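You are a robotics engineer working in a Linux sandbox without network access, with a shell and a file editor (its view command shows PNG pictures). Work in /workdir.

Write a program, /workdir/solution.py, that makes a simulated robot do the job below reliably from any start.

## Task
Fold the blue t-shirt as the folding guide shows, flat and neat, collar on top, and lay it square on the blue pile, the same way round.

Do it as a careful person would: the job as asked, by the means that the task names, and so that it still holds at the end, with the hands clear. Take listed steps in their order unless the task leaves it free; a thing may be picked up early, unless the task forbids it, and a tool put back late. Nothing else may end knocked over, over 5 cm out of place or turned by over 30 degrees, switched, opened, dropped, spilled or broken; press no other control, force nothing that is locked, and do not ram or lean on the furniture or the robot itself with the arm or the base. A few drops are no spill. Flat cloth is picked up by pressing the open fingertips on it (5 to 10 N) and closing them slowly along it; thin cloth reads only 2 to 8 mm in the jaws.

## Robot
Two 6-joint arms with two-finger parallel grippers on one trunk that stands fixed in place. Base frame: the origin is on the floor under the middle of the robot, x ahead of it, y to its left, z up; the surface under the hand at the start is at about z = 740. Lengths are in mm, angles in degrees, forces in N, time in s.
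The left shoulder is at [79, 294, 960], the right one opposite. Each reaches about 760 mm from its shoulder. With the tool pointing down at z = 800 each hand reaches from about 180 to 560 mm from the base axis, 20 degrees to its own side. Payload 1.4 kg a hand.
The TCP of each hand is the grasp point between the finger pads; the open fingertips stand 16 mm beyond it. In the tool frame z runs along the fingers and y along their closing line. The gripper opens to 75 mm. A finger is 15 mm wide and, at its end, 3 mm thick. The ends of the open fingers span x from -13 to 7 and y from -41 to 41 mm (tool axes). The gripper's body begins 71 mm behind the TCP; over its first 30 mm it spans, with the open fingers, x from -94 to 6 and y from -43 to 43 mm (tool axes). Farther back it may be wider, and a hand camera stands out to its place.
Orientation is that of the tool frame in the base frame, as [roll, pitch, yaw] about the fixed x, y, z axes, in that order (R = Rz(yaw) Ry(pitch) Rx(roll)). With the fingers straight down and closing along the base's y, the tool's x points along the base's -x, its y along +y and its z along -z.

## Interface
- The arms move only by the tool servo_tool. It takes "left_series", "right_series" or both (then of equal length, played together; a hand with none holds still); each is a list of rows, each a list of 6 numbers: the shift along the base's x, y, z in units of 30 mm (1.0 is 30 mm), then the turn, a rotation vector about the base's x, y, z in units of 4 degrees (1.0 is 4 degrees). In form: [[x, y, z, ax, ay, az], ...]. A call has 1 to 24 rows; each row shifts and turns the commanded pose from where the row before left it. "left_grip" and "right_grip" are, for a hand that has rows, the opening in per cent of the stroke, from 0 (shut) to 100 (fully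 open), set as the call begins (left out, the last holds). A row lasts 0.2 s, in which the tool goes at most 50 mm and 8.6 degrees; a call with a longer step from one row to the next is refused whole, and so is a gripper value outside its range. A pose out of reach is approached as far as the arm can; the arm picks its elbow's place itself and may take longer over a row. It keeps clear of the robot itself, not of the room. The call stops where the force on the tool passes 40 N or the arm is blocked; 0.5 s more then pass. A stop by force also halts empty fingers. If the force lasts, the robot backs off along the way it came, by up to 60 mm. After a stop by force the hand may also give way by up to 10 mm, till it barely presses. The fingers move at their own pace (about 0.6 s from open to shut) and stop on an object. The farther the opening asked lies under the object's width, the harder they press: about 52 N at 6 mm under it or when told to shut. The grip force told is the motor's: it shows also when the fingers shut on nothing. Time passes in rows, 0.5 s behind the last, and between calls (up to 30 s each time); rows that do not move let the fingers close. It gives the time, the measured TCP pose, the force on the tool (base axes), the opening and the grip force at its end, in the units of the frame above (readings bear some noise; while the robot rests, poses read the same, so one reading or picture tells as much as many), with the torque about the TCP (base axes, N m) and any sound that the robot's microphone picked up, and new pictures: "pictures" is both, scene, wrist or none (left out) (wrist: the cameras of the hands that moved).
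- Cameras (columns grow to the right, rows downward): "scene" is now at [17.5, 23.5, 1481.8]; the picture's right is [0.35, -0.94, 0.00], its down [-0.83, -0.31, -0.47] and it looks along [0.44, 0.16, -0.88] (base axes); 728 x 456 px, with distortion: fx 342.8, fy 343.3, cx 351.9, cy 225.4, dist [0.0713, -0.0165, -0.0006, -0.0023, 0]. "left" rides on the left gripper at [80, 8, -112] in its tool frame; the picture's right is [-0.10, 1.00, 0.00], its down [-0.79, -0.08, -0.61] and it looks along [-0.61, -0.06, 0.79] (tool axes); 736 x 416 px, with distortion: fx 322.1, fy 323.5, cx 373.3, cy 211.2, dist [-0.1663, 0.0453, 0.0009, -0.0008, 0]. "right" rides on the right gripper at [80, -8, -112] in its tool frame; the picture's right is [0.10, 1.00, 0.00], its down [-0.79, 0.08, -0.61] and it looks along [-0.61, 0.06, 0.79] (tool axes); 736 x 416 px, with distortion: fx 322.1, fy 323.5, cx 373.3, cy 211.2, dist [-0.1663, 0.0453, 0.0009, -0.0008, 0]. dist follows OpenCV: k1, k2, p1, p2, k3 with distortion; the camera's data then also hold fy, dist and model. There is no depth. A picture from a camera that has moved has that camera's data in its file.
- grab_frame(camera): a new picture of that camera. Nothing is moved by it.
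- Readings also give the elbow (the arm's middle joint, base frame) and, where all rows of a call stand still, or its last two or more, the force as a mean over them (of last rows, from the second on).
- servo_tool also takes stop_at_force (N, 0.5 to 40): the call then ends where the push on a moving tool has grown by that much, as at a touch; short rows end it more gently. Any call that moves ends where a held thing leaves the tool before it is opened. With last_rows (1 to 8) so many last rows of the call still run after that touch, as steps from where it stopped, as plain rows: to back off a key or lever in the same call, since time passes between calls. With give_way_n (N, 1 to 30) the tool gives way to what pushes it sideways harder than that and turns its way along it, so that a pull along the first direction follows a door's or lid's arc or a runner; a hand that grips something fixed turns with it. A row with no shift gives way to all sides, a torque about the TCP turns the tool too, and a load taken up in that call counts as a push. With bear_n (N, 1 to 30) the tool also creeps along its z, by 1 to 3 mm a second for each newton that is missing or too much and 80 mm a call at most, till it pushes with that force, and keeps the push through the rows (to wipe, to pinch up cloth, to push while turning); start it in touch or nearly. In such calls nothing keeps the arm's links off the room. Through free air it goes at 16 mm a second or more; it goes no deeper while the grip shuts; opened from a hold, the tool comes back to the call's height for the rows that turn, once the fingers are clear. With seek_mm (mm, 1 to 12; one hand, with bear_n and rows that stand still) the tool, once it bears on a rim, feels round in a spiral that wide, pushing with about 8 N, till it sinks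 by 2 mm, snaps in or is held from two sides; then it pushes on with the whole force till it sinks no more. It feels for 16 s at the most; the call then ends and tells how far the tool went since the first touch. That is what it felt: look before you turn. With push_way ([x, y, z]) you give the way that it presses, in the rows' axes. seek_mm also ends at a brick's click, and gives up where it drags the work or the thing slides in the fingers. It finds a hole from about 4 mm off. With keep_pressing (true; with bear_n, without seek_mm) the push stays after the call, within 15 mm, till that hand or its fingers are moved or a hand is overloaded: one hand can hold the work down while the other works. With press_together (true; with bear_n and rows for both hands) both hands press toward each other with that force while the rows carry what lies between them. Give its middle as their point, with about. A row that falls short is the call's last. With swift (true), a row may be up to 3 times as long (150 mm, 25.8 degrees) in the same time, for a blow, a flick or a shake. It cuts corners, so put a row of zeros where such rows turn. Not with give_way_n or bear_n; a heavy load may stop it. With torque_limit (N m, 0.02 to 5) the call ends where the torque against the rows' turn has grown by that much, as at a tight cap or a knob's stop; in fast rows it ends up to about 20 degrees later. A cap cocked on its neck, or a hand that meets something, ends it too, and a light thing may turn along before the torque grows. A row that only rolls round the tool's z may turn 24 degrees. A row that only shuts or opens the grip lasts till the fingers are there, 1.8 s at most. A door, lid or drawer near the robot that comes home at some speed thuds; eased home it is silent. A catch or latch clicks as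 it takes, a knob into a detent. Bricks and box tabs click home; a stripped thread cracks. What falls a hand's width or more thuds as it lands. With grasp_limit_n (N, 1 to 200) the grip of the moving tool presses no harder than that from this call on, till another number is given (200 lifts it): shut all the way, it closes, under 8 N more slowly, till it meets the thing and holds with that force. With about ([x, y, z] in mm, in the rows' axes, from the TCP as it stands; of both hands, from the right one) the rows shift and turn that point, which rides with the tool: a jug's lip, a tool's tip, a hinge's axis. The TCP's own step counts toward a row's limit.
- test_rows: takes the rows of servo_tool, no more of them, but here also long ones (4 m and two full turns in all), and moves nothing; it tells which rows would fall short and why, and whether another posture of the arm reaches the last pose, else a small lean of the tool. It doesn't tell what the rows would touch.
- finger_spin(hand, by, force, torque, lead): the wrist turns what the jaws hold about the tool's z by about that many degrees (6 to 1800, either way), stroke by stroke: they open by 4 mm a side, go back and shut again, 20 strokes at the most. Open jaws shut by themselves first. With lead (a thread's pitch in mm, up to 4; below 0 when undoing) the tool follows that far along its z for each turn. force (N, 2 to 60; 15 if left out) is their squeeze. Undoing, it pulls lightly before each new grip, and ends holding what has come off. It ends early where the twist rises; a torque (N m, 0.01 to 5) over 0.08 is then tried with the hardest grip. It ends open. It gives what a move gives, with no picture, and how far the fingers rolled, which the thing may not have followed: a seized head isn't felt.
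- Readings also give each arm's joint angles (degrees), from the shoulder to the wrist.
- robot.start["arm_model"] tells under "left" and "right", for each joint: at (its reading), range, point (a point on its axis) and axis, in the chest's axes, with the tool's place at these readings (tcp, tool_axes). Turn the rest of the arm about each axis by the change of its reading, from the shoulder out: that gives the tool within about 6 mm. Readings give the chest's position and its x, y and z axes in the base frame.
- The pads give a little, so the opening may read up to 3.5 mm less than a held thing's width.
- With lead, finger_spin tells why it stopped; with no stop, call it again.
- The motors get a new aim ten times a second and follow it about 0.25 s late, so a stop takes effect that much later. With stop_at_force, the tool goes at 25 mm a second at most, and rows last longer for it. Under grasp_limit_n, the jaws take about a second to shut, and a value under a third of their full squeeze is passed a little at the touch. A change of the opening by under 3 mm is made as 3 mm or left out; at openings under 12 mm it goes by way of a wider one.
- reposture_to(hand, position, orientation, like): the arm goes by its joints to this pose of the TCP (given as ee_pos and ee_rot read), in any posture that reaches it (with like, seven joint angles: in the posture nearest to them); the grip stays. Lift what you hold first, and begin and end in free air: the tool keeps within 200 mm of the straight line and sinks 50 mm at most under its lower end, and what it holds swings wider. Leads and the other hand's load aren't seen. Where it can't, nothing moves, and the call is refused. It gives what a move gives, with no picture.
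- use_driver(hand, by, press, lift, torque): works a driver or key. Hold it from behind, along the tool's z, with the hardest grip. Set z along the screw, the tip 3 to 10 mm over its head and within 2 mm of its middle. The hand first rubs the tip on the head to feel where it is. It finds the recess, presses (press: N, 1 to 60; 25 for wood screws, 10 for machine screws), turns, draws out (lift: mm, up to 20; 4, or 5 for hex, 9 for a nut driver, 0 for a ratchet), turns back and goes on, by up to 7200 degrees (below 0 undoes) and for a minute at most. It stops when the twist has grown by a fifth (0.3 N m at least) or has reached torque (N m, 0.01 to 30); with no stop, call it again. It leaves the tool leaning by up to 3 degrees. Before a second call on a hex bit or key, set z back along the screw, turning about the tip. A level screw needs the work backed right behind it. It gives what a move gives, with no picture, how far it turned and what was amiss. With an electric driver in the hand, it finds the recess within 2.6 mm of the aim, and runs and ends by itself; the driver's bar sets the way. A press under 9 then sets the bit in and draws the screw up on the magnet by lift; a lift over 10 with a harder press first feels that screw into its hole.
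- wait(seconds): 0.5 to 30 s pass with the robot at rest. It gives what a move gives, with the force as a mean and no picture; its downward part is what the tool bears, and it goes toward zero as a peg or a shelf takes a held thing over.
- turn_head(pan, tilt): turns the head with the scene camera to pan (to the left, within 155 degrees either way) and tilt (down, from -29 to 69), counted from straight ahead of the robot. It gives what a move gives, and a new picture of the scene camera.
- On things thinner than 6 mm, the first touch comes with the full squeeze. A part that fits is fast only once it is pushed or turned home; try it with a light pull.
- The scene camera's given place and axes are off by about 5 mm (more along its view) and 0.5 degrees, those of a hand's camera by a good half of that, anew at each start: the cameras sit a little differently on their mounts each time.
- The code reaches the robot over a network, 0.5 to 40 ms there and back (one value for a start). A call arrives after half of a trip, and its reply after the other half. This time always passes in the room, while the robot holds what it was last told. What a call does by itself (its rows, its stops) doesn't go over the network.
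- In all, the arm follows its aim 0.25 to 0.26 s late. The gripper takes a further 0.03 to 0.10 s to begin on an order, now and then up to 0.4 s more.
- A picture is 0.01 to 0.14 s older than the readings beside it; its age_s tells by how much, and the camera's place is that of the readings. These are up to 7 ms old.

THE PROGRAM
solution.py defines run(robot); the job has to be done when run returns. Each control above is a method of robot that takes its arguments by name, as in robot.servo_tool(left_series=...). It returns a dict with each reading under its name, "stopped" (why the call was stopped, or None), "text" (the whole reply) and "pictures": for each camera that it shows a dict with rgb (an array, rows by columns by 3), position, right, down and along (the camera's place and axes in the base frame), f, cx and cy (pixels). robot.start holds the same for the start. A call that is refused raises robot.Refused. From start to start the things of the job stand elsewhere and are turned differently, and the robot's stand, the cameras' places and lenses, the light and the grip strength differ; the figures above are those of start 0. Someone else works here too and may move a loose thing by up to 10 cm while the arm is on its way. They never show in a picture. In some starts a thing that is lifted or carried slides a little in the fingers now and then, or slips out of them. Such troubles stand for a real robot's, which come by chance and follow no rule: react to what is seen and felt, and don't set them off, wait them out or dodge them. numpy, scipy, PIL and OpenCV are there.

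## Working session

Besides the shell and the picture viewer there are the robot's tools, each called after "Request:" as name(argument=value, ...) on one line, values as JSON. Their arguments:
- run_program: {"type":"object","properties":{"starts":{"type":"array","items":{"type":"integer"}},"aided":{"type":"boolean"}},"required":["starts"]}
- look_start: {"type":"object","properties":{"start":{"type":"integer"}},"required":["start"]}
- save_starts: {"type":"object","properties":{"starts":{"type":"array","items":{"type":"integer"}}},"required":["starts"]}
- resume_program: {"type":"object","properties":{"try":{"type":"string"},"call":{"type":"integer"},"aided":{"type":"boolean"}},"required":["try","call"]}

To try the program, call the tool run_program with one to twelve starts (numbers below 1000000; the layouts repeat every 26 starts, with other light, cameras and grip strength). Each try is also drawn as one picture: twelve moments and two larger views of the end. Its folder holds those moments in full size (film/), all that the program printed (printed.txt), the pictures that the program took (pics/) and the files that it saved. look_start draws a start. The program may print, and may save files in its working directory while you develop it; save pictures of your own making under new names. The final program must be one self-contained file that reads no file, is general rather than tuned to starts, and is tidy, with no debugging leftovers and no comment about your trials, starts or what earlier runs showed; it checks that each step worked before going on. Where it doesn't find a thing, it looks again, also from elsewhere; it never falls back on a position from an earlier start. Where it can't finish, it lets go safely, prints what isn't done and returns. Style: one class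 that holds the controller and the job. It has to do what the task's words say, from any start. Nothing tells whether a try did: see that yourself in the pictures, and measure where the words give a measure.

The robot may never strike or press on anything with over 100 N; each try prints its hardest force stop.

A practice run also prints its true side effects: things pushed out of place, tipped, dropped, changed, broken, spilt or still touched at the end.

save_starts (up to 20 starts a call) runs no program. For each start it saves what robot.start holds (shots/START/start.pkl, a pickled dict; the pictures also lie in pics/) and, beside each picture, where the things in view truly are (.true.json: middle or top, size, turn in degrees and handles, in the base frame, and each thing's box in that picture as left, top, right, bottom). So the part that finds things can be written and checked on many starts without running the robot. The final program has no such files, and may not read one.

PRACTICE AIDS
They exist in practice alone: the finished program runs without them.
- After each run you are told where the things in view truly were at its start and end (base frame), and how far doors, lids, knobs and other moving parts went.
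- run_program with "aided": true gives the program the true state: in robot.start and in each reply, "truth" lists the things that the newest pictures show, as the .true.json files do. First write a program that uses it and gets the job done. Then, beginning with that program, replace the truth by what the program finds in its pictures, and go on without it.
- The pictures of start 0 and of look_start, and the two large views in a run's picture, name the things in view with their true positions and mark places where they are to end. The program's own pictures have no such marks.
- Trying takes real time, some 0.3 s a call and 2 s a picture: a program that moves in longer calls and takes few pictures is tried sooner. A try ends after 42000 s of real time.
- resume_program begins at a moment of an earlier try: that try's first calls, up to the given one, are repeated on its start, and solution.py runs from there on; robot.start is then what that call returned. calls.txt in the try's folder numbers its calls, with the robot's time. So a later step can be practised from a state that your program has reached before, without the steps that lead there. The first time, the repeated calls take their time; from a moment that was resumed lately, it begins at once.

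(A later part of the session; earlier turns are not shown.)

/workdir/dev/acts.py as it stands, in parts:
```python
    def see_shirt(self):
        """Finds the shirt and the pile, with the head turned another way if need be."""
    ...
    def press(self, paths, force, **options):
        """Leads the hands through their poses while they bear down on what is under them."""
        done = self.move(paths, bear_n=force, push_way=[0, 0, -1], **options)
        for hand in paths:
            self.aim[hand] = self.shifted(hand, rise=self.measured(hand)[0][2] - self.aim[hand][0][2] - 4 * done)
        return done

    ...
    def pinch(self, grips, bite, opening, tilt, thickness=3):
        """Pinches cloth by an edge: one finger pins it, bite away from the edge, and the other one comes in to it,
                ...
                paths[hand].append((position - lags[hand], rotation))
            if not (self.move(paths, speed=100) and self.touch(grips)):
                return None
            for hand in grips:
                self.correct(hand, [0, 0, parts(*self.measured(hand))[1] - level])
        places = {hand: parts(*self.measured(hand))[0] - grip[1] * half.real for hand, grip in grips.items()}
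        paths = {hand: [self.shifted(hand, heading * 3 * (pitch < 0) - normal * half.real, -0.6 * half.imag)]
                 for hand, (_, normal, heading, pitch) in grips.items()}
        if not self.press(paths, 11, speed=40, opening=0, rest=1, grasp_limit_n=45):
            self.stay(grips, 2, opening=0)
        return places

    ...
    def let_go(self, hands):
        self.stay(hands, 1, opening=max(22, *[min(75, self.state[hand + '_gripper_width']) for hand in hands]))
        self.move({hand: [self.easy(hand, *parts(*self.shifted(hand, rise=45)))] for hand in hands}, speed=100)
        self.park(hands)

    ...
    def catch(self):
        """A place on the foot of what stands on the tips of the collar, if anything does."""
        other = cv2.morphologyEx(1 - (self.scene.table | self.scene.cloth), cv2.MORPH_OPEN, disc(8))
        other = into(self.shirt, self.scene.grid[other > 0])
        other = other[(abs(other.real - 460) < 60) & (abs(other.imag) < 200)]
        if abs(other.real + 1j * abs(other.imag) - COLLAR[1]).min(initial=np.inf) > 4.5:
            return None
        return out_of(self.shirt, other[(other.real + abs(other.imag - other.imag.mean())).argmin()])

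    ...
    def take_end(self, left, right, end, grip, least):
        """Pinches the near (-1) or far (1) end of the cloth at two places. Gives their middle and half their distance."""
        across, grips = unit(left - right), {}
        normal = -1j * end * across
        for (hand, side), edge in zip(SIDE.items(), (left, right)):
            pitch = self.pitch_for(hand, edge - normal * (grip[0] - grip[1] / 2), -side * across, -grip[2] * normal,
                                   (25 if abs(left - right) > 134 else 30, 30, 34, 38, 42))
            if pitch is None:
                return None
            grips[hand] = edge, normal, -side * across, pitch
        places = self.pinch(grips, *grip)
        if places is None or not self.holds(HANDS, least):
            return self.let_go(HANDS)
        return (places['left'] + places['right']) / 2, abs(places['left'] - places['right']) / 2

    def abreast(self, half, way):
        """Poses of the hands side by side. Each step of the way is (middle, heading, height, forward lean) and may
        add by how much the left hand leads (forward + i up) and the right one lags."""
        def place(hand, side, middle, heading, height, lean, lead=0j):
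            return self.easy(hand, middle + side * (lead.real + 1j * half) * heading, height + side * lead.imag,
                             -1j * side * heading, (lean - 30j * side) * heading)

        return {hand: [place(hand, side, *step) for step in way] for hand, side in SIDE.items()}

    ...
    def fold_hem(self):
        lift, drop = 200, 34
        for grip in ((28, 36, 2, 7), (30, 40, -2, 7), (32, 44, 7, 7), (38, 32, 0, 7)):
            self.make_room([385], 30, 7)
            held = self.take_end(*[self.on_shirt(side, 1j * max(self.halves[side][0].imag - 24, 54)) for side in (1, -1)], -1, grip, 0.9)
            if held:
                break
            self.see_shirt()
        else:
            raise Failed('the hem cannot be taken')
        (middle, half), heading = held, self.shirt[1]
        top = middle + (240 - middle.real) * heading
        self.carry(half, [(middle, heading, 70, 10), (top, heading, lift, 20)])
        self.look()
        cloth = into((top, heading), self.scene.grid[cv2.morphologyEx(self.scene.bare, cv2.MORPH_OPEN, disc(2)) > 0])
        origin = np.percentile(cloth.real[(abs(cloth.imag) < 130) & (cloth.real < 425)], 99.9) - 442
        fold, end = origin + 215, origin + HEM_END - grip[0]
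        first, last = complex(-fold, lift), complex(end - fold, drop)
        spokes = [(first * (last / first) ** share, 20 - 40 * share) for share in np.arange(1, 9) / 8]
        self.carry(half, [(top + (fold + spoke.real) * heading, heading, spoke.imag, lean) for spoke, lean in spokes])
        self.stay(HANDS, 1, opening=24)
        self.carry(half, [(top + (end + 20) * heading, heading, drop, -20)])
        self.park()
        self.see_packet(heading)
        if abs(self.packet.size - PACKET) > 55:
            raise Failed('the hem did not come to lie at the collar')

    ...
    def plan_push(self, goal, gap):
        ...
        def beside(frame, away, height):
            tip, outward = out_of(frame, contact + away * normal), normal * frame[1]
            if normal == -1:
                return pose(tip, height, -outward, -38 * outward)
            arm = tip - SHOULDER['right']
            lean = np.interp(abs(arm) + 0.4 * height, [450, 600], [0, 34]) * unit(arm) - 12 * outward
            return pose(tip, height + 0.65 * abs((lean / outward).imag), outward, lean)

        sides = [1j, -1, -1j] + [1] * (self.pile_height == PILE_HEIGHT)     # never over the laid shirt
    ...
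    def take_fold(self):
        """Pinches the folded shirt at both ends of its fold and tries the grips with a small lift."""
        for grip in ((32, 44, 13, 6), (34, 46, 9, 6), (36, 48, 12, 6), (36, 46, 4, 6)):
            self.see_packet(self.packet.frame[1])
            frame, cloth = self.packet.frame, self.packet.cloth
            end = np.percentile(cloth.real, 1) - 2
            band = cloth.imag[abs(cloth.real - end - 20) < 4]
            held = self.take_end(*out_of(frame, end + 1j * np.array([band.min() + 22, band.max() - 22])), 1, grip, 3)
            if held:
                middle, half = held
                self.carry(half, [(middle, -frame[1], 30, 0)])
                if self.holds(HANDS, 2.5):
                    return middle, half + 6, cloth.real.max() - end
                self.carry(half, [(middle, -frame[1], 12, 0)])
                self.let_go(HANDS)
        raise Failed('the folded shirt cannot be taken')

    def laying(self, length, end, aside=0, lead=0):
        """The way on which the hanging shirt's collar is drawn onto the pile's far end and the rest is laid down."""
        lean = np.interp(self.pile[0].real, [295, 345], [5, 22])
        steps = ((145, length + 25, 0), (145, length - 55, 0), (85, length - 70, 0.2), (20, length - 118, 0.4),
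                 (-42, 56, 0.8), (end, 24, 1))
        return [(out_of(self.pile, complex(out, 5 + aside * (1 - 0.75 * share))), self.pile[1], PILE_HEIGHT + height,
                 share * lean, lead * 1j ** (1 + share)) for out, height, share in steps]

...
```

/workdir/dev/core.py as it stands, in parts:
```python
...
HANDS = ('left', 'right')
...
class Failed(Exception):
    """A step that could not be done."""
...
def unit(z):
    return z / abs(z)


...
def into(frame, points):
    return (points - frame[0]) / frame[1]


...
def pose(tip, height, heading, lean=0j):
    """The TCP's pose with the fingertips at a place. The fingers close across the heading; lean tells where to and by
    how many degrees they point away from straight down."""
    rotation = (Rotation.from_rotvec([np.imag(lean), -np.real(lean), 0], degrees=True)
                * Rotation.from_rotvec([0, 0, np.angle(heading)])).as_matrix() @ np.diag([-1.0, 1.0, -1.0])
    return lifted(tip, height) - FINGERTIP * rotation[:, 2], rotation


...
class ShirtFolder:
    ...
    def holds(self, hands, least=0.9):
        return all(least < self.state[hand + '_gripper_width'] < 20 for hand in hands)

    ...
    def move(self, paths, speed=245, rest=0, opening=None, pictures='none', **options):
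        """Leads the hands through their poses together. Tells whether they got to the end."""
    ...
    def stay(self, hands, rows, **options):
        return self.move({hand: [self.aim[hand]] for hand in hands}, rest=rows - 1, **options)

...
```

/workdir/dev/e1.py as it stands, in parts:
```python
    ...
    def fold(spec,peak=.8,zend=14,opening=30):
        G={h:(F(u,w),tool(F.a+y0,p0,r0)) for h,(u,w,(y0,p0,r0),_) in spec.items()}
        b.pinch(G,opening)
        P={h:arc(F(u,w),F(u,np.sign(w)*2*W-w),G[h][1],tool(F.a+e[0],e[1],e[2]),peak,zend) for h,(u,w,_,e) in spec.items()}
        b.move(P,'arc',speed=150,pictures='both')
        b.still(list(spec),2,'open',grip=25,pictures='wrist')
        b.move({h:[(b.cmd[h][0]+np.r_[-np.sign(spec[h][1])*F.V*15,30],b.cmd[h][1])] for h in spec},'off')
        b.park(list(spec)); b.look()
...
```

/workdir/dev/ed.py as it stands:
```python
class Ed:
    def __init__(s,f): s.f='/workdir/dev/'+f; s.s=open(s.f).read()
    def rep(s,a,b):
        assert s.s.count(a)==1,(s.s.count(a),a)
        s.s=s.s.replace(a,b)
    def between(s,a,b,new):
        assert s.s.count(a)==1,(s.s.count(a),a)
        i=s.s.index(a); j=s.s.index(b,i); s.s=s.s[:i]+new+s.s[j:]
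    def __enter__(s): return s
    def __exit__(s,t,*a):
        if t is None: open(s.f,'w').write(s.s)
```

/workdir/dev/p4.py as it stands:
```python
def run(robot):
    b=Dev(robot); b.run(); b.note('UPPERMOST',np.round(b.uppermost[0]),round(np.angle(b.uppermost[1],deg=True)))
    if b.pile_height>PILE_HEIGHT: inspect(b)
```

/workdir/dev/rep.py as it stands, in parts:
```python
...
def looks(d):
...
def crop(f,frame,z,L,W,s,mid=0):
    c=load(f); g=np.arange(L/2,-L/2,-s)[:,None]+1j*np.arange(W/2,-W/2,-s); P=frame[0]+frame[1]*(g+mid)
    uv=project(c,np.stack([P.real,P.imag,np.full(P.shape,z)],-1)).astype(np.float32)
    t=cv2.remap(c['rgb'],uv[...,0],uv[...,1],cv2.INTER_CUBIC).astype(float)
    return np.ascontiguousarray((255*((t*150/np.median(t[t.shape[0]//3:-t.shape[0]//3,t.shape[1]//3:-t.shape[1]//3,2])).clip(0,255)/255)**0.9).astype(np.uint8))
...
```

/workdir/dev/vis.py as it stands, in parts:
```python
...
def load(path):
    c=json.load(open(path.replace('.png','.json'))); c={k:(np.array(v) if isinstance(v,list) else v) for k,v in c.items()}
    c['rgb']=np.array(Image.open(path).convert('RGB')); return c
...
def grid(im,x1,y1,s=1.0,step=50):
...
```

View /tmp/l.png

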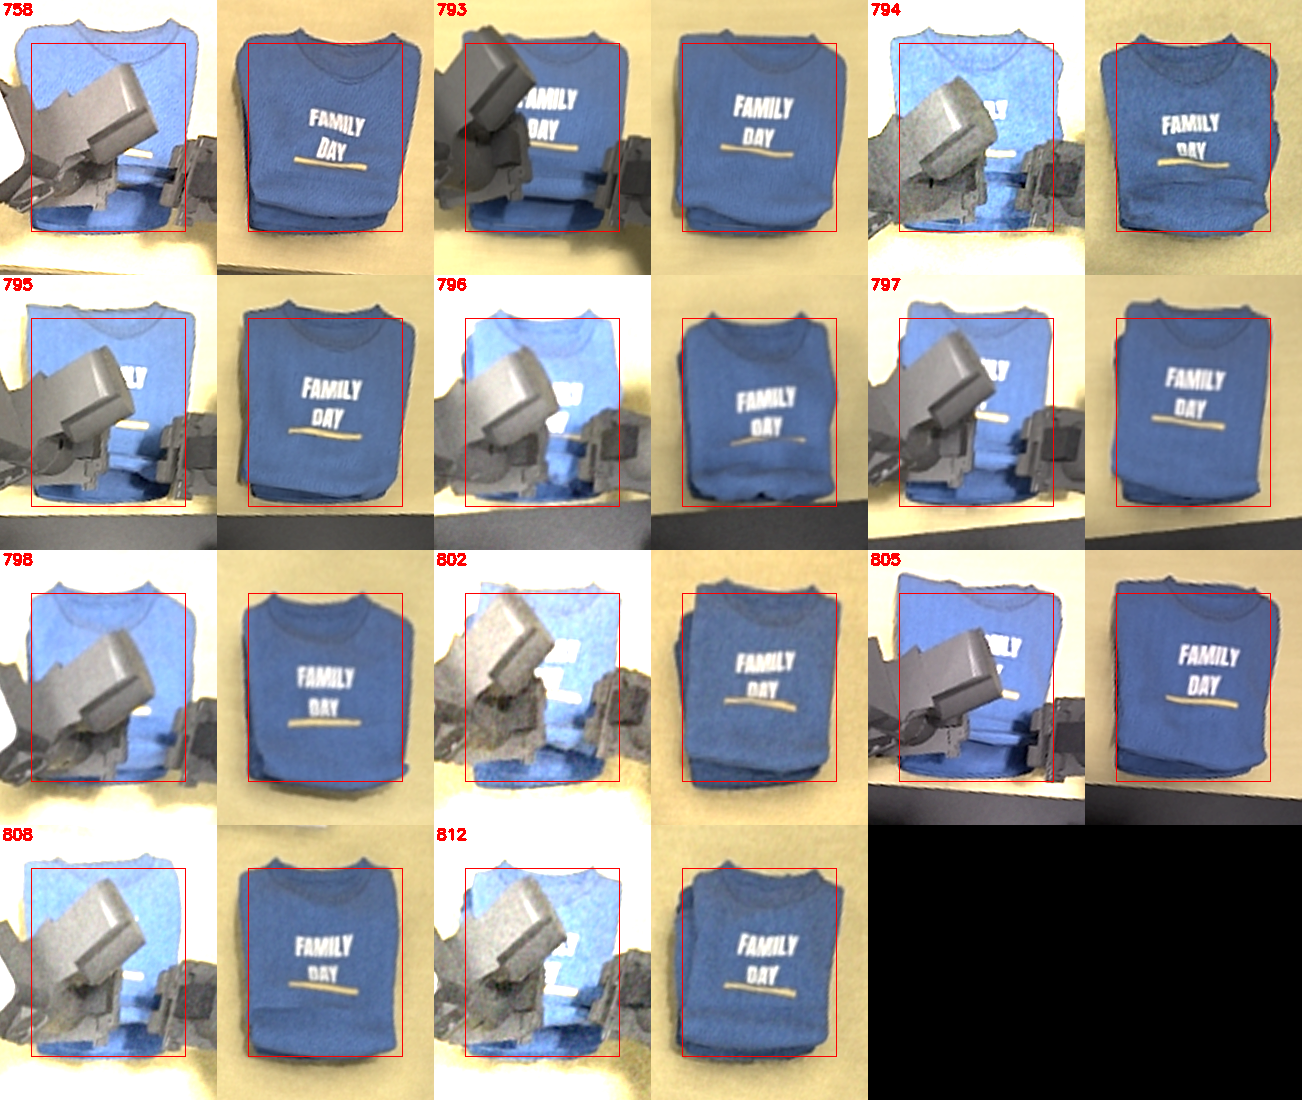

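```bash
cd /workdir; sed -n '/STAGE fold_hem/,$p' runs/071_start799/log.txt | grep -vE " look |park|^pile" | cut -c1-120 | head -30;  for s in 796 798; do sed -n '/STAGE fold_hem/,$p' runs/071_start$s/log.txt | grep -E " l t |locate left" | head -7 | cut -c1-120; done; grep -B2 "   !" runs/071_start797/log.txt | grep " l t" | cut -c1-110; grep -B6 "150 push" runs/071_start796/log.txt | cut -c1-110; echo; for d in runs/06[139]_* runs/07*; do sed -n '/STAGE fold_hem/,/STAGE turn/p' $d/log.txt | grep -E "fold_hem.carry" | head -2 | awk '{printf "%s/", $NF}'; echo -n " "; done
```

```text
STAGE fold_hem call 80 real 1470
81 pinch l t 107.6 [233.7 -10.8 780.8] off [ 1.7 -0.9 -3.4] F [-0.7, 0.2, 1.9] cop - w 35.5  
81 pinch r t 107.6 [ 229.8 -136.3  784.3] off [-0.5 -1.5  0.1] F [0.5, -0.9, 2.9] cop - w 36.0  
locate left (-15-13j) 0.93 offset [  6.  -15.    1.2]
locate right (-11-2j) 0.98 offset [ 0.  -7.  -3.9]
82 pinch l t 108.5 [231.9  -9.  772.2] off [ 0.7  0.4 -3.4] F [-0.4, 1.1, 1.2] cop - w 35.5  
82 pinch r t 108.5 [ 229.6 -133.4  770.9] off [-1.   0.6 -1.2] F [-0.9, 0.0, 0.8] cop - w 36.0  
83 touch l t 109.3 [231.7  -9.6 769.1] off [ 0.5 -0.2 -3.6] F [-0.8, 0.9, 1.3] cop - w 35.5  
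83 touch r t 109.3 [ 230.2 -132.7  767.9] off [-0.4  1.3 -1.2] F [0.5, -0.1, 2.0] cop - w 36.0  
84 touch l t 110.0 [231.5  -9.7 767.1] off [ 0.3 -0.3 -2.7] F [0.3, 0.5, 2.0] cop - w 35.5  
84 touch r t 110.0 [ 229.6 -133.4  765.2] off [-1.   0.6 -1.3] F [0.3, -0.1, 1.9] cop - w 36.0  
85 touch l t 110.8 [232.7 -10.7 765.1] off [ 1.5 -1.3 -2. ] F [-1.4, 1.5, 7.0] cop 12 w 35.5  
85 touch r t 110.8 [ 230.  -133.5  762.5] off [-0.6  0.5 -1.3] F [0.1, -0.6, 1.3] cop - w 36.0  
86 touch r t 111.5 [ 229.8 -133.1  759.8] off [-0.8  0.9 -1.1] F [-0.1, -0.1, 1.7] cop - w 36.0  
87 touch r t 112.2 [ 229.9 -132.8  757.1] off [-0.7  1.2 -1. ] F [-1.9, -4.1, 15.4] cop 12 w 36.0  
88 touch r t 113.0 [ 230.1 -132.7  757.4] off [-0.5  1.3 -2.2] F [-1.4, -2.6, 7.6] cop 11 w 36.0  
locate left (-0+6j) 0.92 offset [ -9.  -28.    6.1]
locate right (-2+4j) 0.97 offset [-11.   -9.   -6.7]
89 pinch l t 114.1 [231.1  -9.5 765. ] off [-0.1 -0.1 -2.7] F [-0.9, -0.9, 2.3] cop - w 35.5  
89 pinch r t 114.1 [ 229.3 -132.8  762.8] off [-1.3  1.2 -1.3] F [1.0, 0.7, 1.3] cop - w 36.0  
90 touch l t 114.9 [231.5  -9.7 762.2] off [ 0.3 -0.3 -2.9] F [-0.5, -0.3, 1.5] cop - w 35.5  
90 touch r t 114.9 [ 229.7 -132.9  761.1] off [-0.9  1.1 -0.1] F [0.5, -0.9, 2.2] cop - w 36.0  
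91 touch l t 115.6 [231.8  -9.7 760.5] off [ 0.6 -0.3 -1.8] F [-1.2, 0.7, 4.8] cop 18 w 35.5  
91 touch r t 115.6 [ 229.2 -132.3  759.5] off [-1.4  1.7  0.9] F [-3.8, -8.5, 24.0] cop 9 w 36.0  
92 touch l t 116.3 [232.6 -10.6 759.9] off [ 1.4 -1.2 -0.6] F [-1.7, 2.5, 9.0] cop 16 w 35.5  
92 touch r t 116.3 [ 229.6 -132.5  759.6] off [-1.   1.5 -0.5] F [-3.0, -4.2, 15.2] cop 3 w 36.0  
93 touch r t 117.1 [ 230.  -131.8  760.5] off [-0.6  2.2 -1.1] F [1.2, -1.1, 0.1] cop - w 36.0  
94 touch r t 117.8 [ 229.5 -132.1  759.4] off [-1.1  1.9  0.8] F [-3.9, -9.3, 27.5] cop 11 w 36.0  
95 touch r t 118.6 [ 229.9 -132.1  759.7] off [-0.7  1.9 -0.4] F [-2.6, -5.6, 17.3] cop 7 w 36.0  
96 touch r t 119.3 [ 230.4 -131.9  760. ] off [-0.2  2.1 -1.6] F [-1.1, -0.6, 2.2] cop - w 36.0  
78 pinch l t 102.0 [236.4 130.  782.7] off [-1.4  2.  -1.5] F [0.9, -0.3, 1.3] cop - w 36.1  
locate left (4+28j) 0.87 offset [-14.   -2.   -4.3]
79 pinch l t 103.1 [237.5 128.5 772.1] off [-1.   1.5 -1.6] F [1.3, -1.0, 0.6] cop - w 36.1  
80 touch l t 103.8 [237.8 128.3 769.2] off [-0.7  1.3 -1.5] F [-1.3, 0.1, 1.4] cop - w 36.1  
81 touch l t 104.5 [237.7 128.8 766.4] off [-0.8  1.8 -1.5] F [0.6, -0.6, 2.0] cop - w 36.1  
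82 touch l t 105.2 [238.1 128.6 762.9] off [-0.4  1.6 -2.3] F [-0.3, -0.9, 0.9] cop - w 36.1  
83 touch l t 105.9 [237.8 127.7 760.9] off [-0.7  0.7 -1.3] F [-0.2, 0.0, 1.5] cop - w 36.1  
70 pinch l t 97.6 [273.1 153.4 780.8] off [ 0.8  0.4 -3.4] F [0.2, 0.8, 0.9] cop - w 35.9  
locate left (-2+6j) 0.96 offset [-8.  -4.  -3.6]
71 pinch l t 98.4 [272.6 153.  771.9] off [ 0.7  0.1 -3.7] F [-0.4, -0.1, 1.6] cop - w 35.9  
72 touch l t 99.1 [272.5 153.8 768.5] off [ 0.6  0.9 -4.3] F [-0.4, -0.6, 1.5] cop - w 35.9  
73 touch l t 99.8 [272.  153.8 765.2] off [ 0.1  0.9 -4.8] F [-0.4, 0.1, 2.3] cop - w 35.9  
74 touch l t 100.5 [272.5 153.7 763.3] off [ 0.6  0.8 -4.1] F [-0.5, 0.3, 1.3] cop - w 35.9  
75 touch l t 101.2 [272.  153.3 759.7] off [ 0.1  0.4 -4.8] F [0.3, -0.5, 1.2] cop - w 35.9  
77 pinch l t 107.3 [221.5 229.  772.5] off [ 5.6  4.7 -1.9] F [1.0, 0.5, 1.3] cop - w 35.8  
79 let_go l t 108.9 [221.  229.6 785.4] off [ -0.5   0.6 -32.1] F [0.4, 0.6, -0.5] cop - w 35.8  
80 park l t 109.6 [221.  229.6 785.4] off [ -39.  -240.4 -164.6] F [-0.2, -0.1, -0.7] cop - w 35.8  
82 park l t 115.2 [221.  229.6 785.4] off [ -39.  -240.4 -164.6] F [0.1, 0.0, -0.7] cop - w 35.8  
144 push r t 206.2 [310.5 -47.  872.1] off [-0.3 -2.8 -3.6] F [-3.3, -3.1, 0.2] cop - w 74.8  
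145 push r t 207.9 [308.4 -47.4 759.7] off [-2.4 -3.2 -4. ] F [-2.9, -1.7, 1.2] cop - w 74.8  
146 touch r t 208.7 [308.4 -46.9 757.3] off [-2.4 -2.7 -3.4] F [0.3, 0.8, 1.0] cop - w 74.8  
147 touch r t 209.4 [308.8 -47.1 754.4] off [-2.  -2.9 -3.3] F [-0.5, 0.2, 1.2] cop - w 74.8  
148 touch r t 210.1 [308.8 -47.2 752.3] off [-2.  -3.  -2.5] F [-1.0, 0.5, 3.7] cop - w 74.8  
149 touch r t 210.8 [308.8 -47.5 751.8] off [-2.  -3.3 -0.9] F [-2.1, -0.1, 5.1] cop -40 w 74.8  
150 push r t 214.9 [ 303.4 -272.1  762.4] off [ -11.9   77.7 -123.2] F [-2.2, 3.2, 13.2] cop -32 w 74.6 stoppe

2.6/3.4/ 2.4/3.2/ 3.1/3.2/ 2.6/2.6/ 3.1/2.7/ 2.8/2.3/ 2.5/2.5/ 3.1/3.4/ 2.4/2.7/ 4.3/2.2/ 2.3/2.7/ 2.2/3.6/ 2.6/3.2/ 3.4/2.9/ 4.1/3.1/ 3.6/2.8/ 2.5/2.5/ 3.8/1.9/ 3.4/3.1/ 2.0/3.1/ 2.7/3.0/ 3.3/2.2/ 3.1/2.7/ 2.2/4.2/ 3.6/3.0/ 3.7/3.4/ 2.6/2.9/ 2.6/3.2/ 3.2/3.2/   2.7/2.5/ 3.6/2.4/ 3.1/3.5/ 2.9/2.9/ 3.0/1.5/ 2.0/4.0/ 4.1/3.5/ 2.7/2.2/ 2.4/3.0/ 3.1/2.3/ 3.0/3.3/ 2.5/2.5/ 3.2/3.2/ 3.8/2.6/ 3.1/2.6/ 3.4/3.1/ 3.1/2.4/ 4.0/3.3/ 3.1/2.7/ 2.6/3.0/ 3.1/3.4/ 2.0/2.1/ 2.2/2.0/ 1.6/3.2/ one/one/ 3.4/2.7/ 3.2/3.2/ 3.5/3.2/ 2.5/2.7/ 
```

View /tmp/p.png

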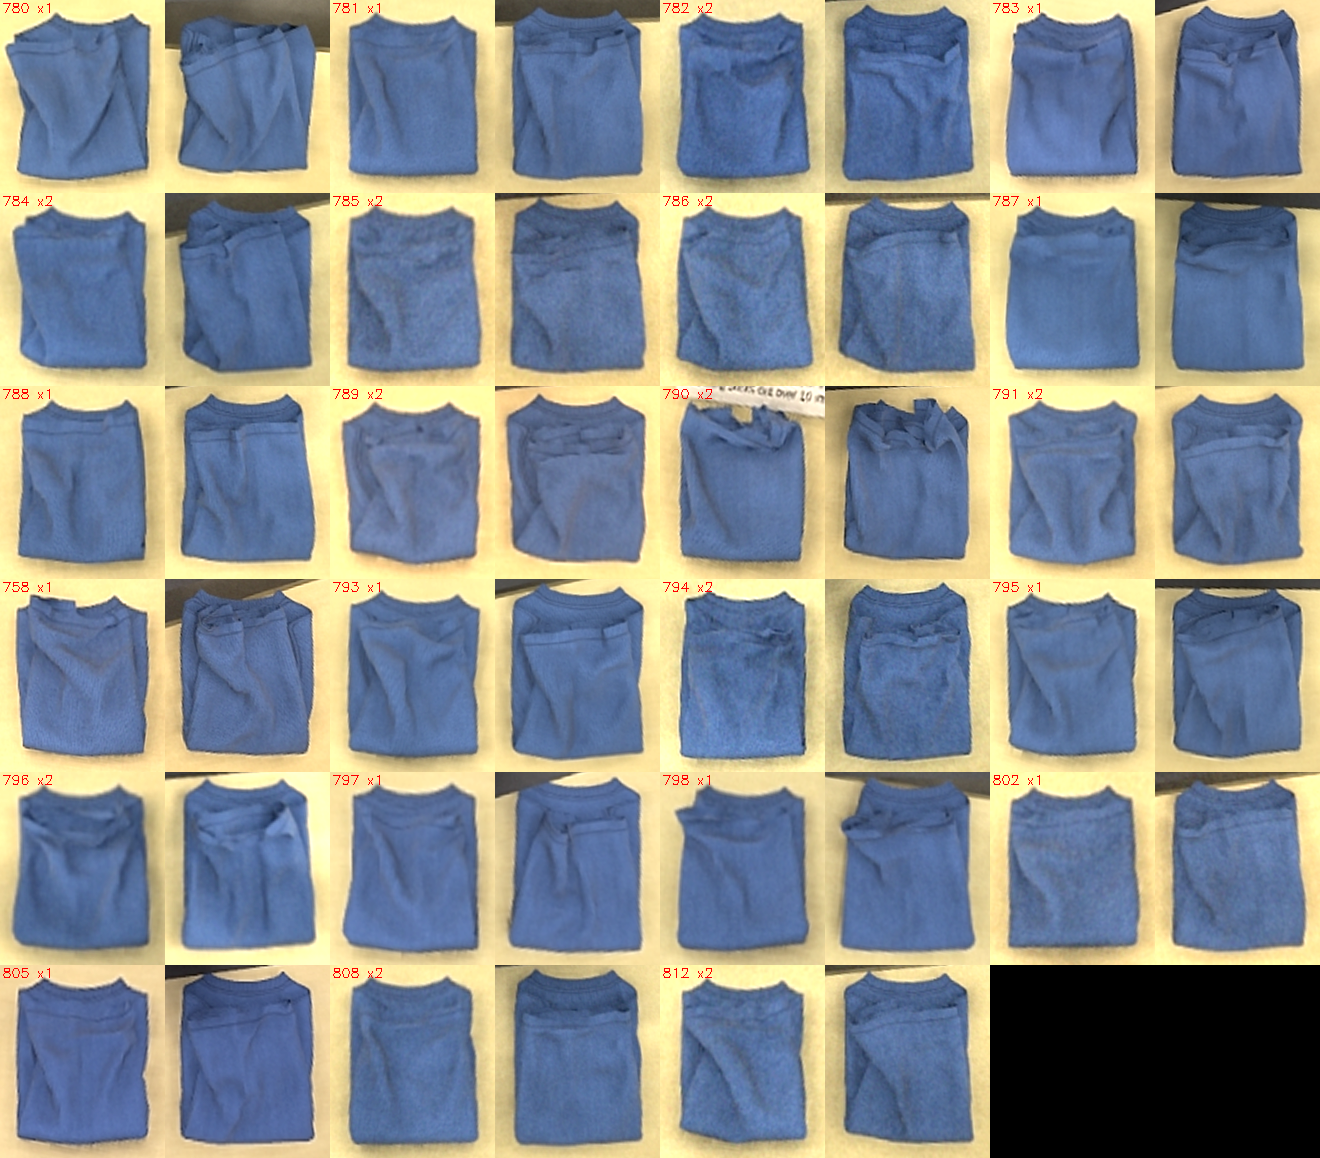

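```bash
cd /workdir; cat > dev/hm.py <<'E'
import re,sys,glob,ast,numpy as np
R=[]
for d in sorted(glob.glob('/workdir/runs/06[39]_*')+glob.glob('/workdir/runs/0[7-9]*')):
    T=open(d+'/log.txt').read()
    if 'STAGE turn_round' not in T or 'STAGE fold_hem' not in T: continue
    h=np.exp(1j*np.radians(float(re.findall(r'^shirt \S+ (\S+)deg',T.split('STAGE turn_round')[0],re.M)[-1])))
    T=T.split('STAGE fold_hem')[1].split('STAGE turn_round')[0]
    off=[np.array(re.findall(r'locate %s .*\[(.*)\]'%k,T)[-1].split(),float) for k in('left','right')]
    c=[np.array(x.split(),float) for x in re.findall(r'fold_hem.carry . t \S+ \[(.*?)\]',T)]
    L=[ast.literal_eval(l.split(' look ')[1].split(' PILE')[0]) for l in T.split('\n') if ' look ' in l][-2:]
    if not L[1]: continue
    top=complex(*(c[0]+c[1])[:2])/2; end=complex(*(c[2]+c[3])[:2])/2
    z=lambda p:complex(*p[:2])
    neck=z(L[1]['neck']); hem=(z(L[1]['own_corners'][0])+z(L[1]['own_corners'][1]))/2
    C=sorted([(z(p)-top)/h for p in L[1]['corners']],key=lambda q:q.real)
    r=[((hem-neck)/h).real,((hem-neck)/h).imag,((neck-top)/h).imag,((end-neck)/h).real,(off[0][0]+off[1][0])/2,(off[0][1]+off[1][1])/2,((neck-top)/h).real-(C[0]+C[1]).real/2]; R.append(r)
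    if d[-12:-9]>='070': print(d[-12:],'hem-neck %4d,%4d neck aside %4d hands-neck %4d off %4d,%4d len %d'%tuple(r))
R=np.array(R); print(R.mean(0).round(1),R.std(0).round(1))
for y,X in((1,[2,5]),(0,[3,4]),(6,[3,4])):
    A=np.c_[R[:,X],np.ones(len(R))]; k=np.linalg.lstsq(A,R[:,y],rcond=None)[0]; print(y,k.round(2),(R[:,y]-A@k).std().round(1))
E
python dev/hm.py;  sed -n '/STAGE fold_hem/,$p' runs/071_start799/log.txt | grep -E "press|touch" | tail -4 | cut -c1-120; for s in 796 798; do grep -B3 "pinch.press l.*stopped" runs/071_start$s/log.txt | cut -c1-120; done
```

```text
070_start780 hem-neck  -31,  52 neck aside  -38 hands-neck  -63 off   -5,  -9 len 214
070_start781 hem-neck  -21,  14 neck aside  -11 hands-neck  -55 off   -3,  -7 len 209
070_start782 hem-neck  -34,   0 neck aside    3 hands-neck  -59 off  -10,  -6 len 212
070_start783 hem-neck  -31,  19 neck aside  -12 hands-neck  -59 off   -4,  -2 len 214
070_start784 hem-neck  -16,  33 neck aside  -21 hands-neck  -55 off   -7, -18 len 201
070_start785 hem-neck  -33,   5 neck aside    0 hands-neck  -54 off  -11,  -7 len 212
070_start786 hem-neck  -37,  17 neck aside  -13 hands-neck  -53 off   -9,  -5 len 206
070_start787 hem-neck  -23,   5 neck aside   -7 hands-neck  -53 off  -12,  -1 len 213
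070_start788 hem-neck  -25,  16 neck aside   -2 hands-neck  -68 off    3,  14 len 213
070_start789 hem-neck  -28,   1 neck aside   -8 hands-neck  -69 off   -3,   0 len 207
070_start790 hem-neck   13,   5 neck aside   -3 hands-neck  -47 off   -6,  -6 len 194
070_start791 hem-neck  -37,   5 neck aside   11 hands-neck  -80 off    4,  14 len 211
071_start758 hem-neck   -9,   4 neck aside  -11 hands-neck  -46 off   -8, -20 len 202
071_start793 hem-neck  -38,  16 neck aside  -24 hands-neck  -57 off   -4, -27 len 214
071_start794 hem-neck  -47, -14 neck aside    0 hands-neck  -76 off    1,   7 len 222
071_start795 hem-neck  -14,   6 neck aside   -6 hands-neck  -46 off  -15, -14 len 203
071_start796 hem-neck  -36,  10 neck aside    3 hands-neck  -51 off  -17,  19 len 210
071_start797 hem-neck  -41,   1 neck aside   -4 hands-neck  -60 off  -12,  -3 len 221
071_start798 hem-neck  -29,  23 neck aside  -32 hands-neck  -52 off  -10,  -2 len 211
071_start802 hem-neck  -27,   4 neck aside   -8 hands-neck  -56 off   -6,  -2 len 215
071_start805 hem-neck  -31,   5 neck aside  -11 hands-neck  -48 off  -17, -12 len 212
071_start808 hem-neck  -41,   0 neck aside   -1 hands-neck  -65 off   -5, -13 len 221
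071_start812 hem-neck  -28,   8 neck aside   -6 hands-neck  -66 off    0,   1 len 211
[-27.5   8.8  -9.2 -58.5  -5.9  -4.5 210.8] [10.8 12.2 10.4  8.9  6.1 10.9  6.6]
1 [-0.88  0.23  1.78] 8.9
0 [ 1.29  1.39 56.34] 7.1
6 [ -0.74  -0.71 163.47] 4.6
97 touch r t 120.0 [ 230.1 -131.7  759.5] off [-0.5  2.3  0.5] F [-1.8, -6.0, 17.5] cop 8 w 36.0  
98 touch r t 120.8 [ 230.7 -132.1  759.7] off [ 0.1  1.9 -0.8] F [-0.6, -1.5, 11.2] cop 5 w 36.0  
99 pinch.press l t 122.1 [250.4 -13.7 759.7] off [ 1.2 -4.1 -0.7] F [-3.8, 2.5, 15.5] cop 8 w 10.5  
99 pinch.press r t 122.1 [ 249.7 -130.3  761. ] off [1.1 4.  0.3] F [-4.4, 0.4, 7.7] cop -31 w 12.2  
87 touch l t 108.8 [238.5 127.1 753.8] off [-0.   0.1 -1.4] F [0.5, 3.9, 8.4] cop -19 w 36.1  
locate left (-2-4j) 0.92 offset [-10.   26.  -10.7]
locate right (-3-0j) 1.0 offset [-24.   13.    6.8]
88 pinch.press l t 110.0 [246.6 126.9 760. ] off [-11.9  -3.5  -1.3] F [0.3, 0.8, 1.1] cop - w 2.0 stopped in row 4 (lef
79 touch l t 104.0 [271.2 153.  757.4] off [-0.7  0.1 -4.5] F [1.0, 2.1, 5.1] cop -29 w 35.8  
locate left (-1-4j) 0.97 offset [-10.    2.   -6.4]
locate right (-1+1j) 0.99 offset [-11.   -6.   -1.7]
80 pinch.press l t 105.5 [282.5 157.6 758.6] off [-8.4 -0.4 -5.7] F [-1.8, 3.2, 10.2] cop 4 w 1.6 stopped in row 4 (left
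```

```bash
cd /workdir; ls runs/071_start799/film runs/071_start799/pics | grep png | tail -22 | tr '\n' ' '; tail -8 runs/071_start799/log.txt | cut -c1-140; python - <<'E'
import ast
for l in open('/workdir/runs/070_start790/log.txt'):
    if l.startswith('STAGE'): print(l.split()[1],end=' ')
    if ' look ' in l:
        t=ast.literal_eval(l.split(' look ')[1].split(' PILE')[0]); print(t and t['neck'][0],end=' ')
    if 'slide.press' in l: print('slide',end=' ')
from PIL import Image
import glob
d='/workdir/runs/071_start799/'
fs=sorted(glob.glob(d+'film/*'))[-2:]+sorted(glob.glob(d+'pics/*_[lr]*.png'))[-2:]
c=Image.new('RGB',(1200,750))
for i,f in enumerate(fs): c.paste(Image.open(f).convert('RGB').resize((600,375)),(600*(i%2),375*(i//2)))
c.save('/tmp/l.png')
E
```

```text
08_90s.png 09_103s.png 10_115s.png 11_132s.png 000_left.png 000_right.png 000_scene.png 002_scene.png 003_scene.png 015_scene.png 016_left.png 032_scene.png 033_left.png 046_scene.png 054_scene.png 055_right.png 071_scene.png 072_right.png 086_scene.png 094_scene.png 095_left.png 095_right.png 100 fold_hem.carry r t 125.0 [ 234.9 -138.9  950.4] off [ 1.  -7.  -2.6] F [0.3, -1.2, -0.1] cop - w 12.1 stopped in row 8 (left hand): the 
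101 give_up l t 126.5 [228.5 -15.2 865.5] off [ 0.4 -2.6  2.5] F [-1.2, -1.8, 1.6] cop - w 0.0  
101 give_up r t 126.5 [ 234.8 -139.2  865.2] off [-0.1 -0.3  2. ] F [2.3, 2.7, 0.5] cop - w 12.1  
102 give_up.stay l t 127.7 [229.9 -11.9 863.8] off [1.8 0.7 0.8] F [1.1, -0.9, -0.5] cop - w 29.9  
102 give_up.stay r t 127.7 [ 232.1 -139.1  863.8] off [-2.8 -0.2  0.6] F [0.6, 0.3, 2.1] cop - w 29.9  
103 park l t 131.6 [260.1 471.6 950.4] off [0.1 1.6 0.4] F [-0.3, -0.2, 0.4] cop - w 29.9  
103 park r t 131.6 [ 200.3 -599.4  949.2] off [ 0.3  0.6 -0.8] F [-1.6, 3.2, -1.0] cop - w 29.9  
UPPERMOST 0j 0
625.0 draw_near slide slide 633.0 fold_corner 631.0 fold_sleeve 632.0 632.0 fold_corner fold_corner 632.0 fold_sleeve 631.0 632.0 fold_corner fold_hem 594.0 594.0 turn_round 274.0 228.0 shift_pile 228.0 lay_on_pile 228.0 412.0 409.0 shift_pile 388.0 
```

View /tmp/l.png

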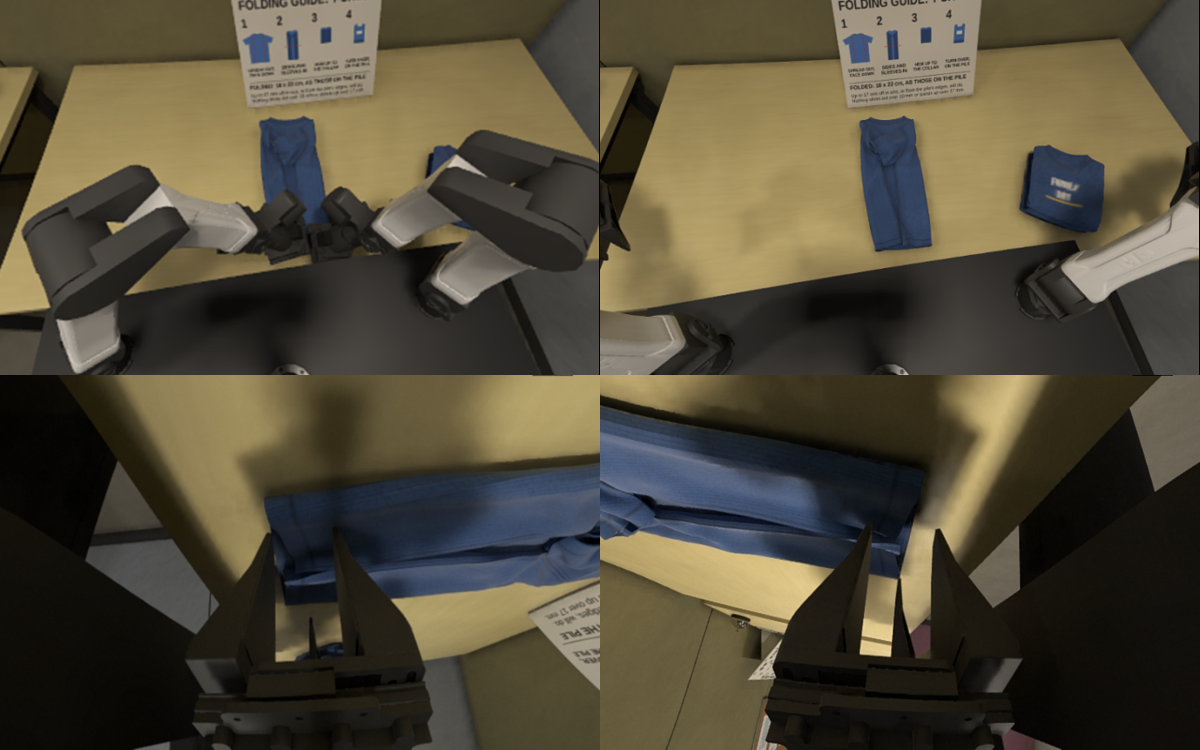

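```bash
cd /workdir; cat dev/fake.py | head -40; cat dev/gd.py; for d in runs/06[39]_* runs/07*; do sed -n '/STAGE lay_on/,$p' $d/log.txt | grep -E "pinch.press" | awk '{printf "%s ", $NF}'; done
```

```text
"""dry run of solution.py with still pictures, to catch slips of the pen"""
import sys,os,pickle,copy,numpy as np,glob
sys.path.insert(0,'/workdir/dev'); from vis import load
from scipy.spatial.transform import Rotation as Rot
st=int(sys.argv[1]); os.makedirs(f'/tmp/f_start{st}',exist_ok=True); os.chdir(f'/tmp/f_start{st}')
ns={}; exec(compile(open('/workdir/solution.py').read(),'solution.py','exec'),ns)
import kin
class R:
    class Refused(Exception): pass
    def __init__(s):
        s.start=pickle.load(open(f'/workdir/shots/{st%26}/start.pkl','rb')); s.r=copy.deepcopy(s.start); s.k=kin.K
        if len(sys.argv)>2: s.r['pictures']['scene']=load(sys.argv[2])
    def servo_tool(s,**a):
        for h in ('left','right'):
            rows=a.get(h+'_series')
            if rows is None: continue
            assert 1<=len(rows)<=24
            p=np.array(s.r[h+'_ee_pos']); M=Rot.from_euler('xyz',s.r[h+'_ee_rot'],degrees=True); q=np.array(s.r[h+'_joint angles'])[kin.IDX]
            for i,w in enumerate(np.array(rows,float)):
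                assert np.linalg.norm(w[:3])*30<=50.01 and np.linalg.norm(w[3:])*4<=8.601,w
                p=p+30*w[:3]; M=Rot.from_rotvec(4*w[3:],degrees=True)*M; q,e=s.k[h].ik(p,M.as_matrix(),q,0)
                if e>3: print('unreachable',h,p.round(),q.round(),round(e))
            s.r[h+'_ee_pos']=list(p.round(1)); s.r[h+'_ee_rot']=list(M.as_euler('xyz',degrees=True)); s.r[h+'_joint angles']=list(np.insert(q,2,0))
            s.r[h+'_ft_force']=[0,0,8.0 if p[2]<762 else 0.0]
            if h+'_grip' in a: s.r[h+'_gripper_width']=max(2.5,a[h+'_grip']*.75)
        s.r['time_s']+=.5+.2*len(rows if rows is not None else a['left_series']); return copy.deepcopy(s.r)
    def turn_head(s,**a): return copy.deepcopy(s.r)
    def grab_frame(s,**a): return dict(copy.deepcopy(s.r),truth=[dict(name='blue t-shirt',neck=[520,20,742])])
    def wait(s,**a): return copy.deepcopy(s.r)
    def test_rows(s,**a): return {'text':'ok','stopped':None}
r=R(); ns['run'](r); print('time',r.r['time_s'])
import sys; sys.path.insert(0,'/workdir/dev')
from rep import *
T=[]
for d in sys.argv[2:]:
    A=looks(d); f=fr(A[0]['shirt']); f=(f[0]+430*f[1],1)
    L=[A[0],[l for l in A if 'shirt' in l][-1],[l for l in A if l['stage']=='fold_hem'][-2],A[-1]]
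    r=np.ascontiguousarray(np.hstack([crop(l['f'],f,741,260,440,1.35,-20) for l in L])); cv2.putText(r,d[-3:],(2,184),0,0.7,(255,0,0),2); r[[40,80]]=(255,0,0); T.append(r)
Image.fromarray(np.vstack(T)).save(sys.argv[1])
6.4 4.5 5.2 6.2 5.4 6.1 6.0 5.7 5.3 6.2 5.1 5.8 6.2 5.5 3.4 6.5 6.8 6.5 6.6 5.5 6.2 4.3 5.2 5.9 5.0 6.9 4.0 6.2 6.4 5.5 5.6 5.6 5.0 6.1 6.8 5.6 6.6 7.8 5.7 6.0 6.8 6.1 5.8 6.0 5.1 6.7 4.8 7.0 6.3 6.9 5.0 5.4 5.9 5.9 5.9 6.2 7.0 5.5 6.2 3.8 5.5 5.0 7.1 4.8 5.9 7.9 5.0 5.2 6.7 6.3 5.0 3.7 6.5 7.0 6.8 6.2 7.2 6.0 5.0 6.8 3.2 5.5 6.2 6.8 8.2 7.2 
```

```bash
cd /workdir; cat > dev/ct.py <<'E'
import sys,pickle; sys.path.insert(0,'/workdir/dev')
from rep import *
ns={}; exec(open('/workdir/dev/core.py').read()+open('/workdir/dev/acts.py').read(),ns)
out={}
for d in sys.argv[1:]:
    st=int(d.split('start')[-1])
    class R:
        start=pickle.load(open('/workdir/shots/0/start.pkl','rb'))
        def grab_frame(s,**a): return {'pictures':{'scene':load(looks(d)[0]['f'])}}
    b=ns['ShirtFolder'](R()); b.see_shirt(); into=ns['into']
    o=cv2.morphologyEx(1-(b.scene.table|b.scene.cloth),cv2.MORPH_OPEN,ns['disc'](8)); o=into(b.shirt,b.scene.grid[o>0]); o=o[(abs(o.real-460)<60)&(abs(o.imag)<200)]
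    out.setdefault(st%26,[]).append('%d:%.0f'%(st,abs(o.real+1j*abs(o.imag)-(444+54j)).min(initial=99)))
for k in sorted(out): print(k,*out[k],end=' | ')
E
python dev/ct.py runs/061_* runs/063_* runs/069_* runs/07*; python dev/gd.py /tmp/l.png runs/070_start789 runs/070_start790 runs/069_start764
```

```text
0 702:55 780:54 | 1 703:16 781:19 | 2 704:47 782:50 808:46 | 3 705:16 783:20 | 4 758:83 784:76 758:83 | 5 733:54 785:54 | 6 708:23 734:22 786:26 812:22 | 7 761:50 787:53 | 8 736:65 788:62 | 9 711:1 737:3 763:1 789:1 | 10 712:2 738:2 764:5 790:5 | 11 713:44 739:40 791:38 | 12 766:71 | 13 767:55 793:51 | 14 716:40 742:38 794:38 | 15 769:14 795:18 | 16 770:31 796:34 | 17 719:28 745:31 797:30 | 18 746:31 798:32 | 19 747:66 799:62 | 20 774:38 | 21 775:38 | 22 724:67 750:68 802:63 | 23 777:16 | 24 778:1 | 25 727:14 753:13 805:18 | 
```

View /tmp/l.png

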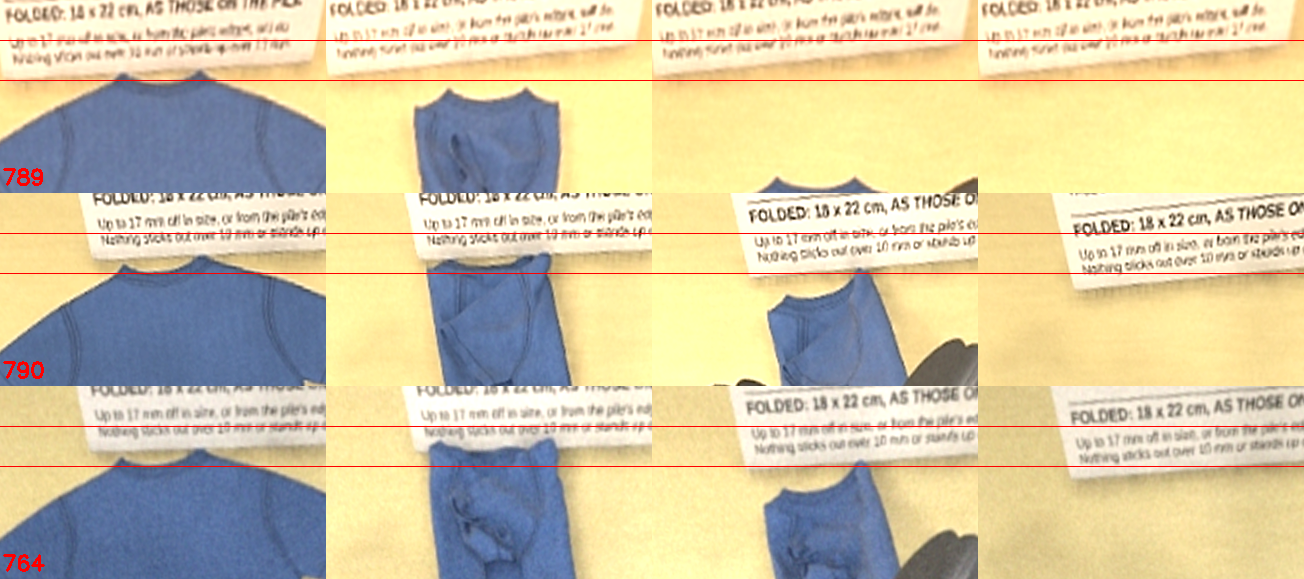

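```bash
cd /workdir/dev; cp acts.py acts_v6.py; cp core.py core_v6.py; python - <<'E'
from ed import Ed
with Ed('core.py') as e:
    e.rep("self.state[hand + '_gripper_width'] < 20 for hand in hands)","self.state[hand + '_gripper_width'] < 9.5 for hand in hands)")
with Ed('acts.py') as e:
    e.rep("min(initial=np.inf) > 4.5","min(initial=np.inf) > 8.5")
    e.rep("""        if not self.press(paths, 11, speed=40, opening=0, rest=1, grasp_limit_n=45):
            self.stay(grips, 2, opening=0)
""","""        if not (self.press(paths, 11, speed=40, opening=0, rest=1, grasp_limit_n=45) and self.holds(grips, -1)):
            self.stay(grips, 2, opening=0, grasp_limit_n=200)
""")
    e.between("        places = self.pinch(grips, *grip)\n","    def abreast","""        places = self.pinch(grips, *grip)
        if places and self.holds(HANDS, least):
            middle, half = (places['left'] + places['right']) / 2, abs(places['left'] - places['right']) / 2
            if self.move(self.abreast(half, [(middle, -1j * across, 34, 0)]), speed=150) and self.holds(HANDS, 0.8 * least):
                return middle, half
            self.move(self.abreast(half, [(middle, -1j * across, 12, 0)]), speed=150)
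        return self.let_go(HANDS)

""")
    e.rep('''"""Pinches the near (-1) or far (1) end of the cloth at two places. Gives their middle and half their distance."""''',
'''"""Pinches the near (-1) or far (1) end of the cloth at two places and tries the grips with a small lift.
        Gives their middle and half their distance, or None."""''')
    e.between("            if held:\n                middle, half = held","        raise Failed('the folded shirt cannot be taken')","""            if held:
                return held[0], held[1] + 6, cloth.real.max() - end
""")
    e.rep('''"""Pinches the folded shirt at both ends of its fold and tries the grips with a small lift."""''','''"""Takes the folded shirt by both ends of its fold. Gives the grips' middle, half their span and its length."""''')
    e.rep("""        origin = np.percentile(cloth.real[(abs(cloth.imag) < 130) & (cloth.real < 425)], 99.9) - 442
""","""        cloth = cloth[(abs(cloth.imag) < 160) & (cloth.real < 425)]
        if len(cloth) < 1000:
            raise Failed('the collar is not to be seen')
        origin = np.percentile(cloth.real, 99.9) - 442
        shoulders = np.percentile(cloth.imag[cloth.real > origin + 370], [1, 99])
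        if np.ptp(shoulders) > 150:
            heading = heading * unit(origin + 390 + 1j * shoulders.mean())
""")
    e.rep("""            return pose(tip, height + 0.65 * abs((lean / outward).imag), outward, lean)
""","""            sideways = (lean / outward).imag
            return pose(tip + 0.9j * sideways * outward, height + 0.65 * abs(sideways), outward, lean)
""")
    e.rep("complex(out, 5 + aside * (1 - 0.75 * share))","complex(out, (7 + aside) * (1 - 0.7 * share))")
E
sh mk.sh t1.py; cd /tmp && python /workdir/dev/fake.py 24 2>&1 | head -7;  sh /workdir/dev/mk.sh p4.py; cd /workdir; python - <<'E'
import sys; sys.path.insert(0,'dev')
from rep import *
T=[]
for d in 'runs/070_start780 runs/070_start784 runs/070_start791 runs/071_start798 runs/071_start808 runs/071_start797'.split():
    l=[l for l in looks(d) if l['stage']=='fold_hem'][-2]; T.append(crop(l['f'],(450+50j,1),743,450,500,2.3))
Image.fromarray(np.hstack(T)).save('/tmp/l.png')
E
```

```text
0 490,-494 -3 > 429,-183 -3 > OK > 490,-494 -3 > OK
1 475,-196 -20 > 464,-233 -12 > 469,-194 -4 > 415,-410 -4 > 396,-196 -4 > 402,-166 -15 > 398,-180 -15 > 402,-166 -15 > 398,-180 -15
2 487,-179 12 > 439,-418 -13 > 426,-188 -1 > OK > 427,-173 -1 > 426,-188 -1 > 427,-173 -1 > 426,-188 -1
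3 470,-193 -5 > 413,-407 -5 > 401,-201 5 > OK > 400,-186 5 > 401,-201 5 > 400,-186 5 > 401,-201 5
4 500,-220 -25 > 487,-256 -11 > 493,-202 -0 > 433,-415 -11 > 418,-194 -0 > 413,-233 -14 > 428,-188 -23 > 422,-202 -23 > 428,-188 -23
5 329,-523 -29 > 319,-203 4 > OK > 329,-523 -29 > OK
6 465,-432 -35 > 457,-187 16 > OK > 465,-432 -35 > OK
```

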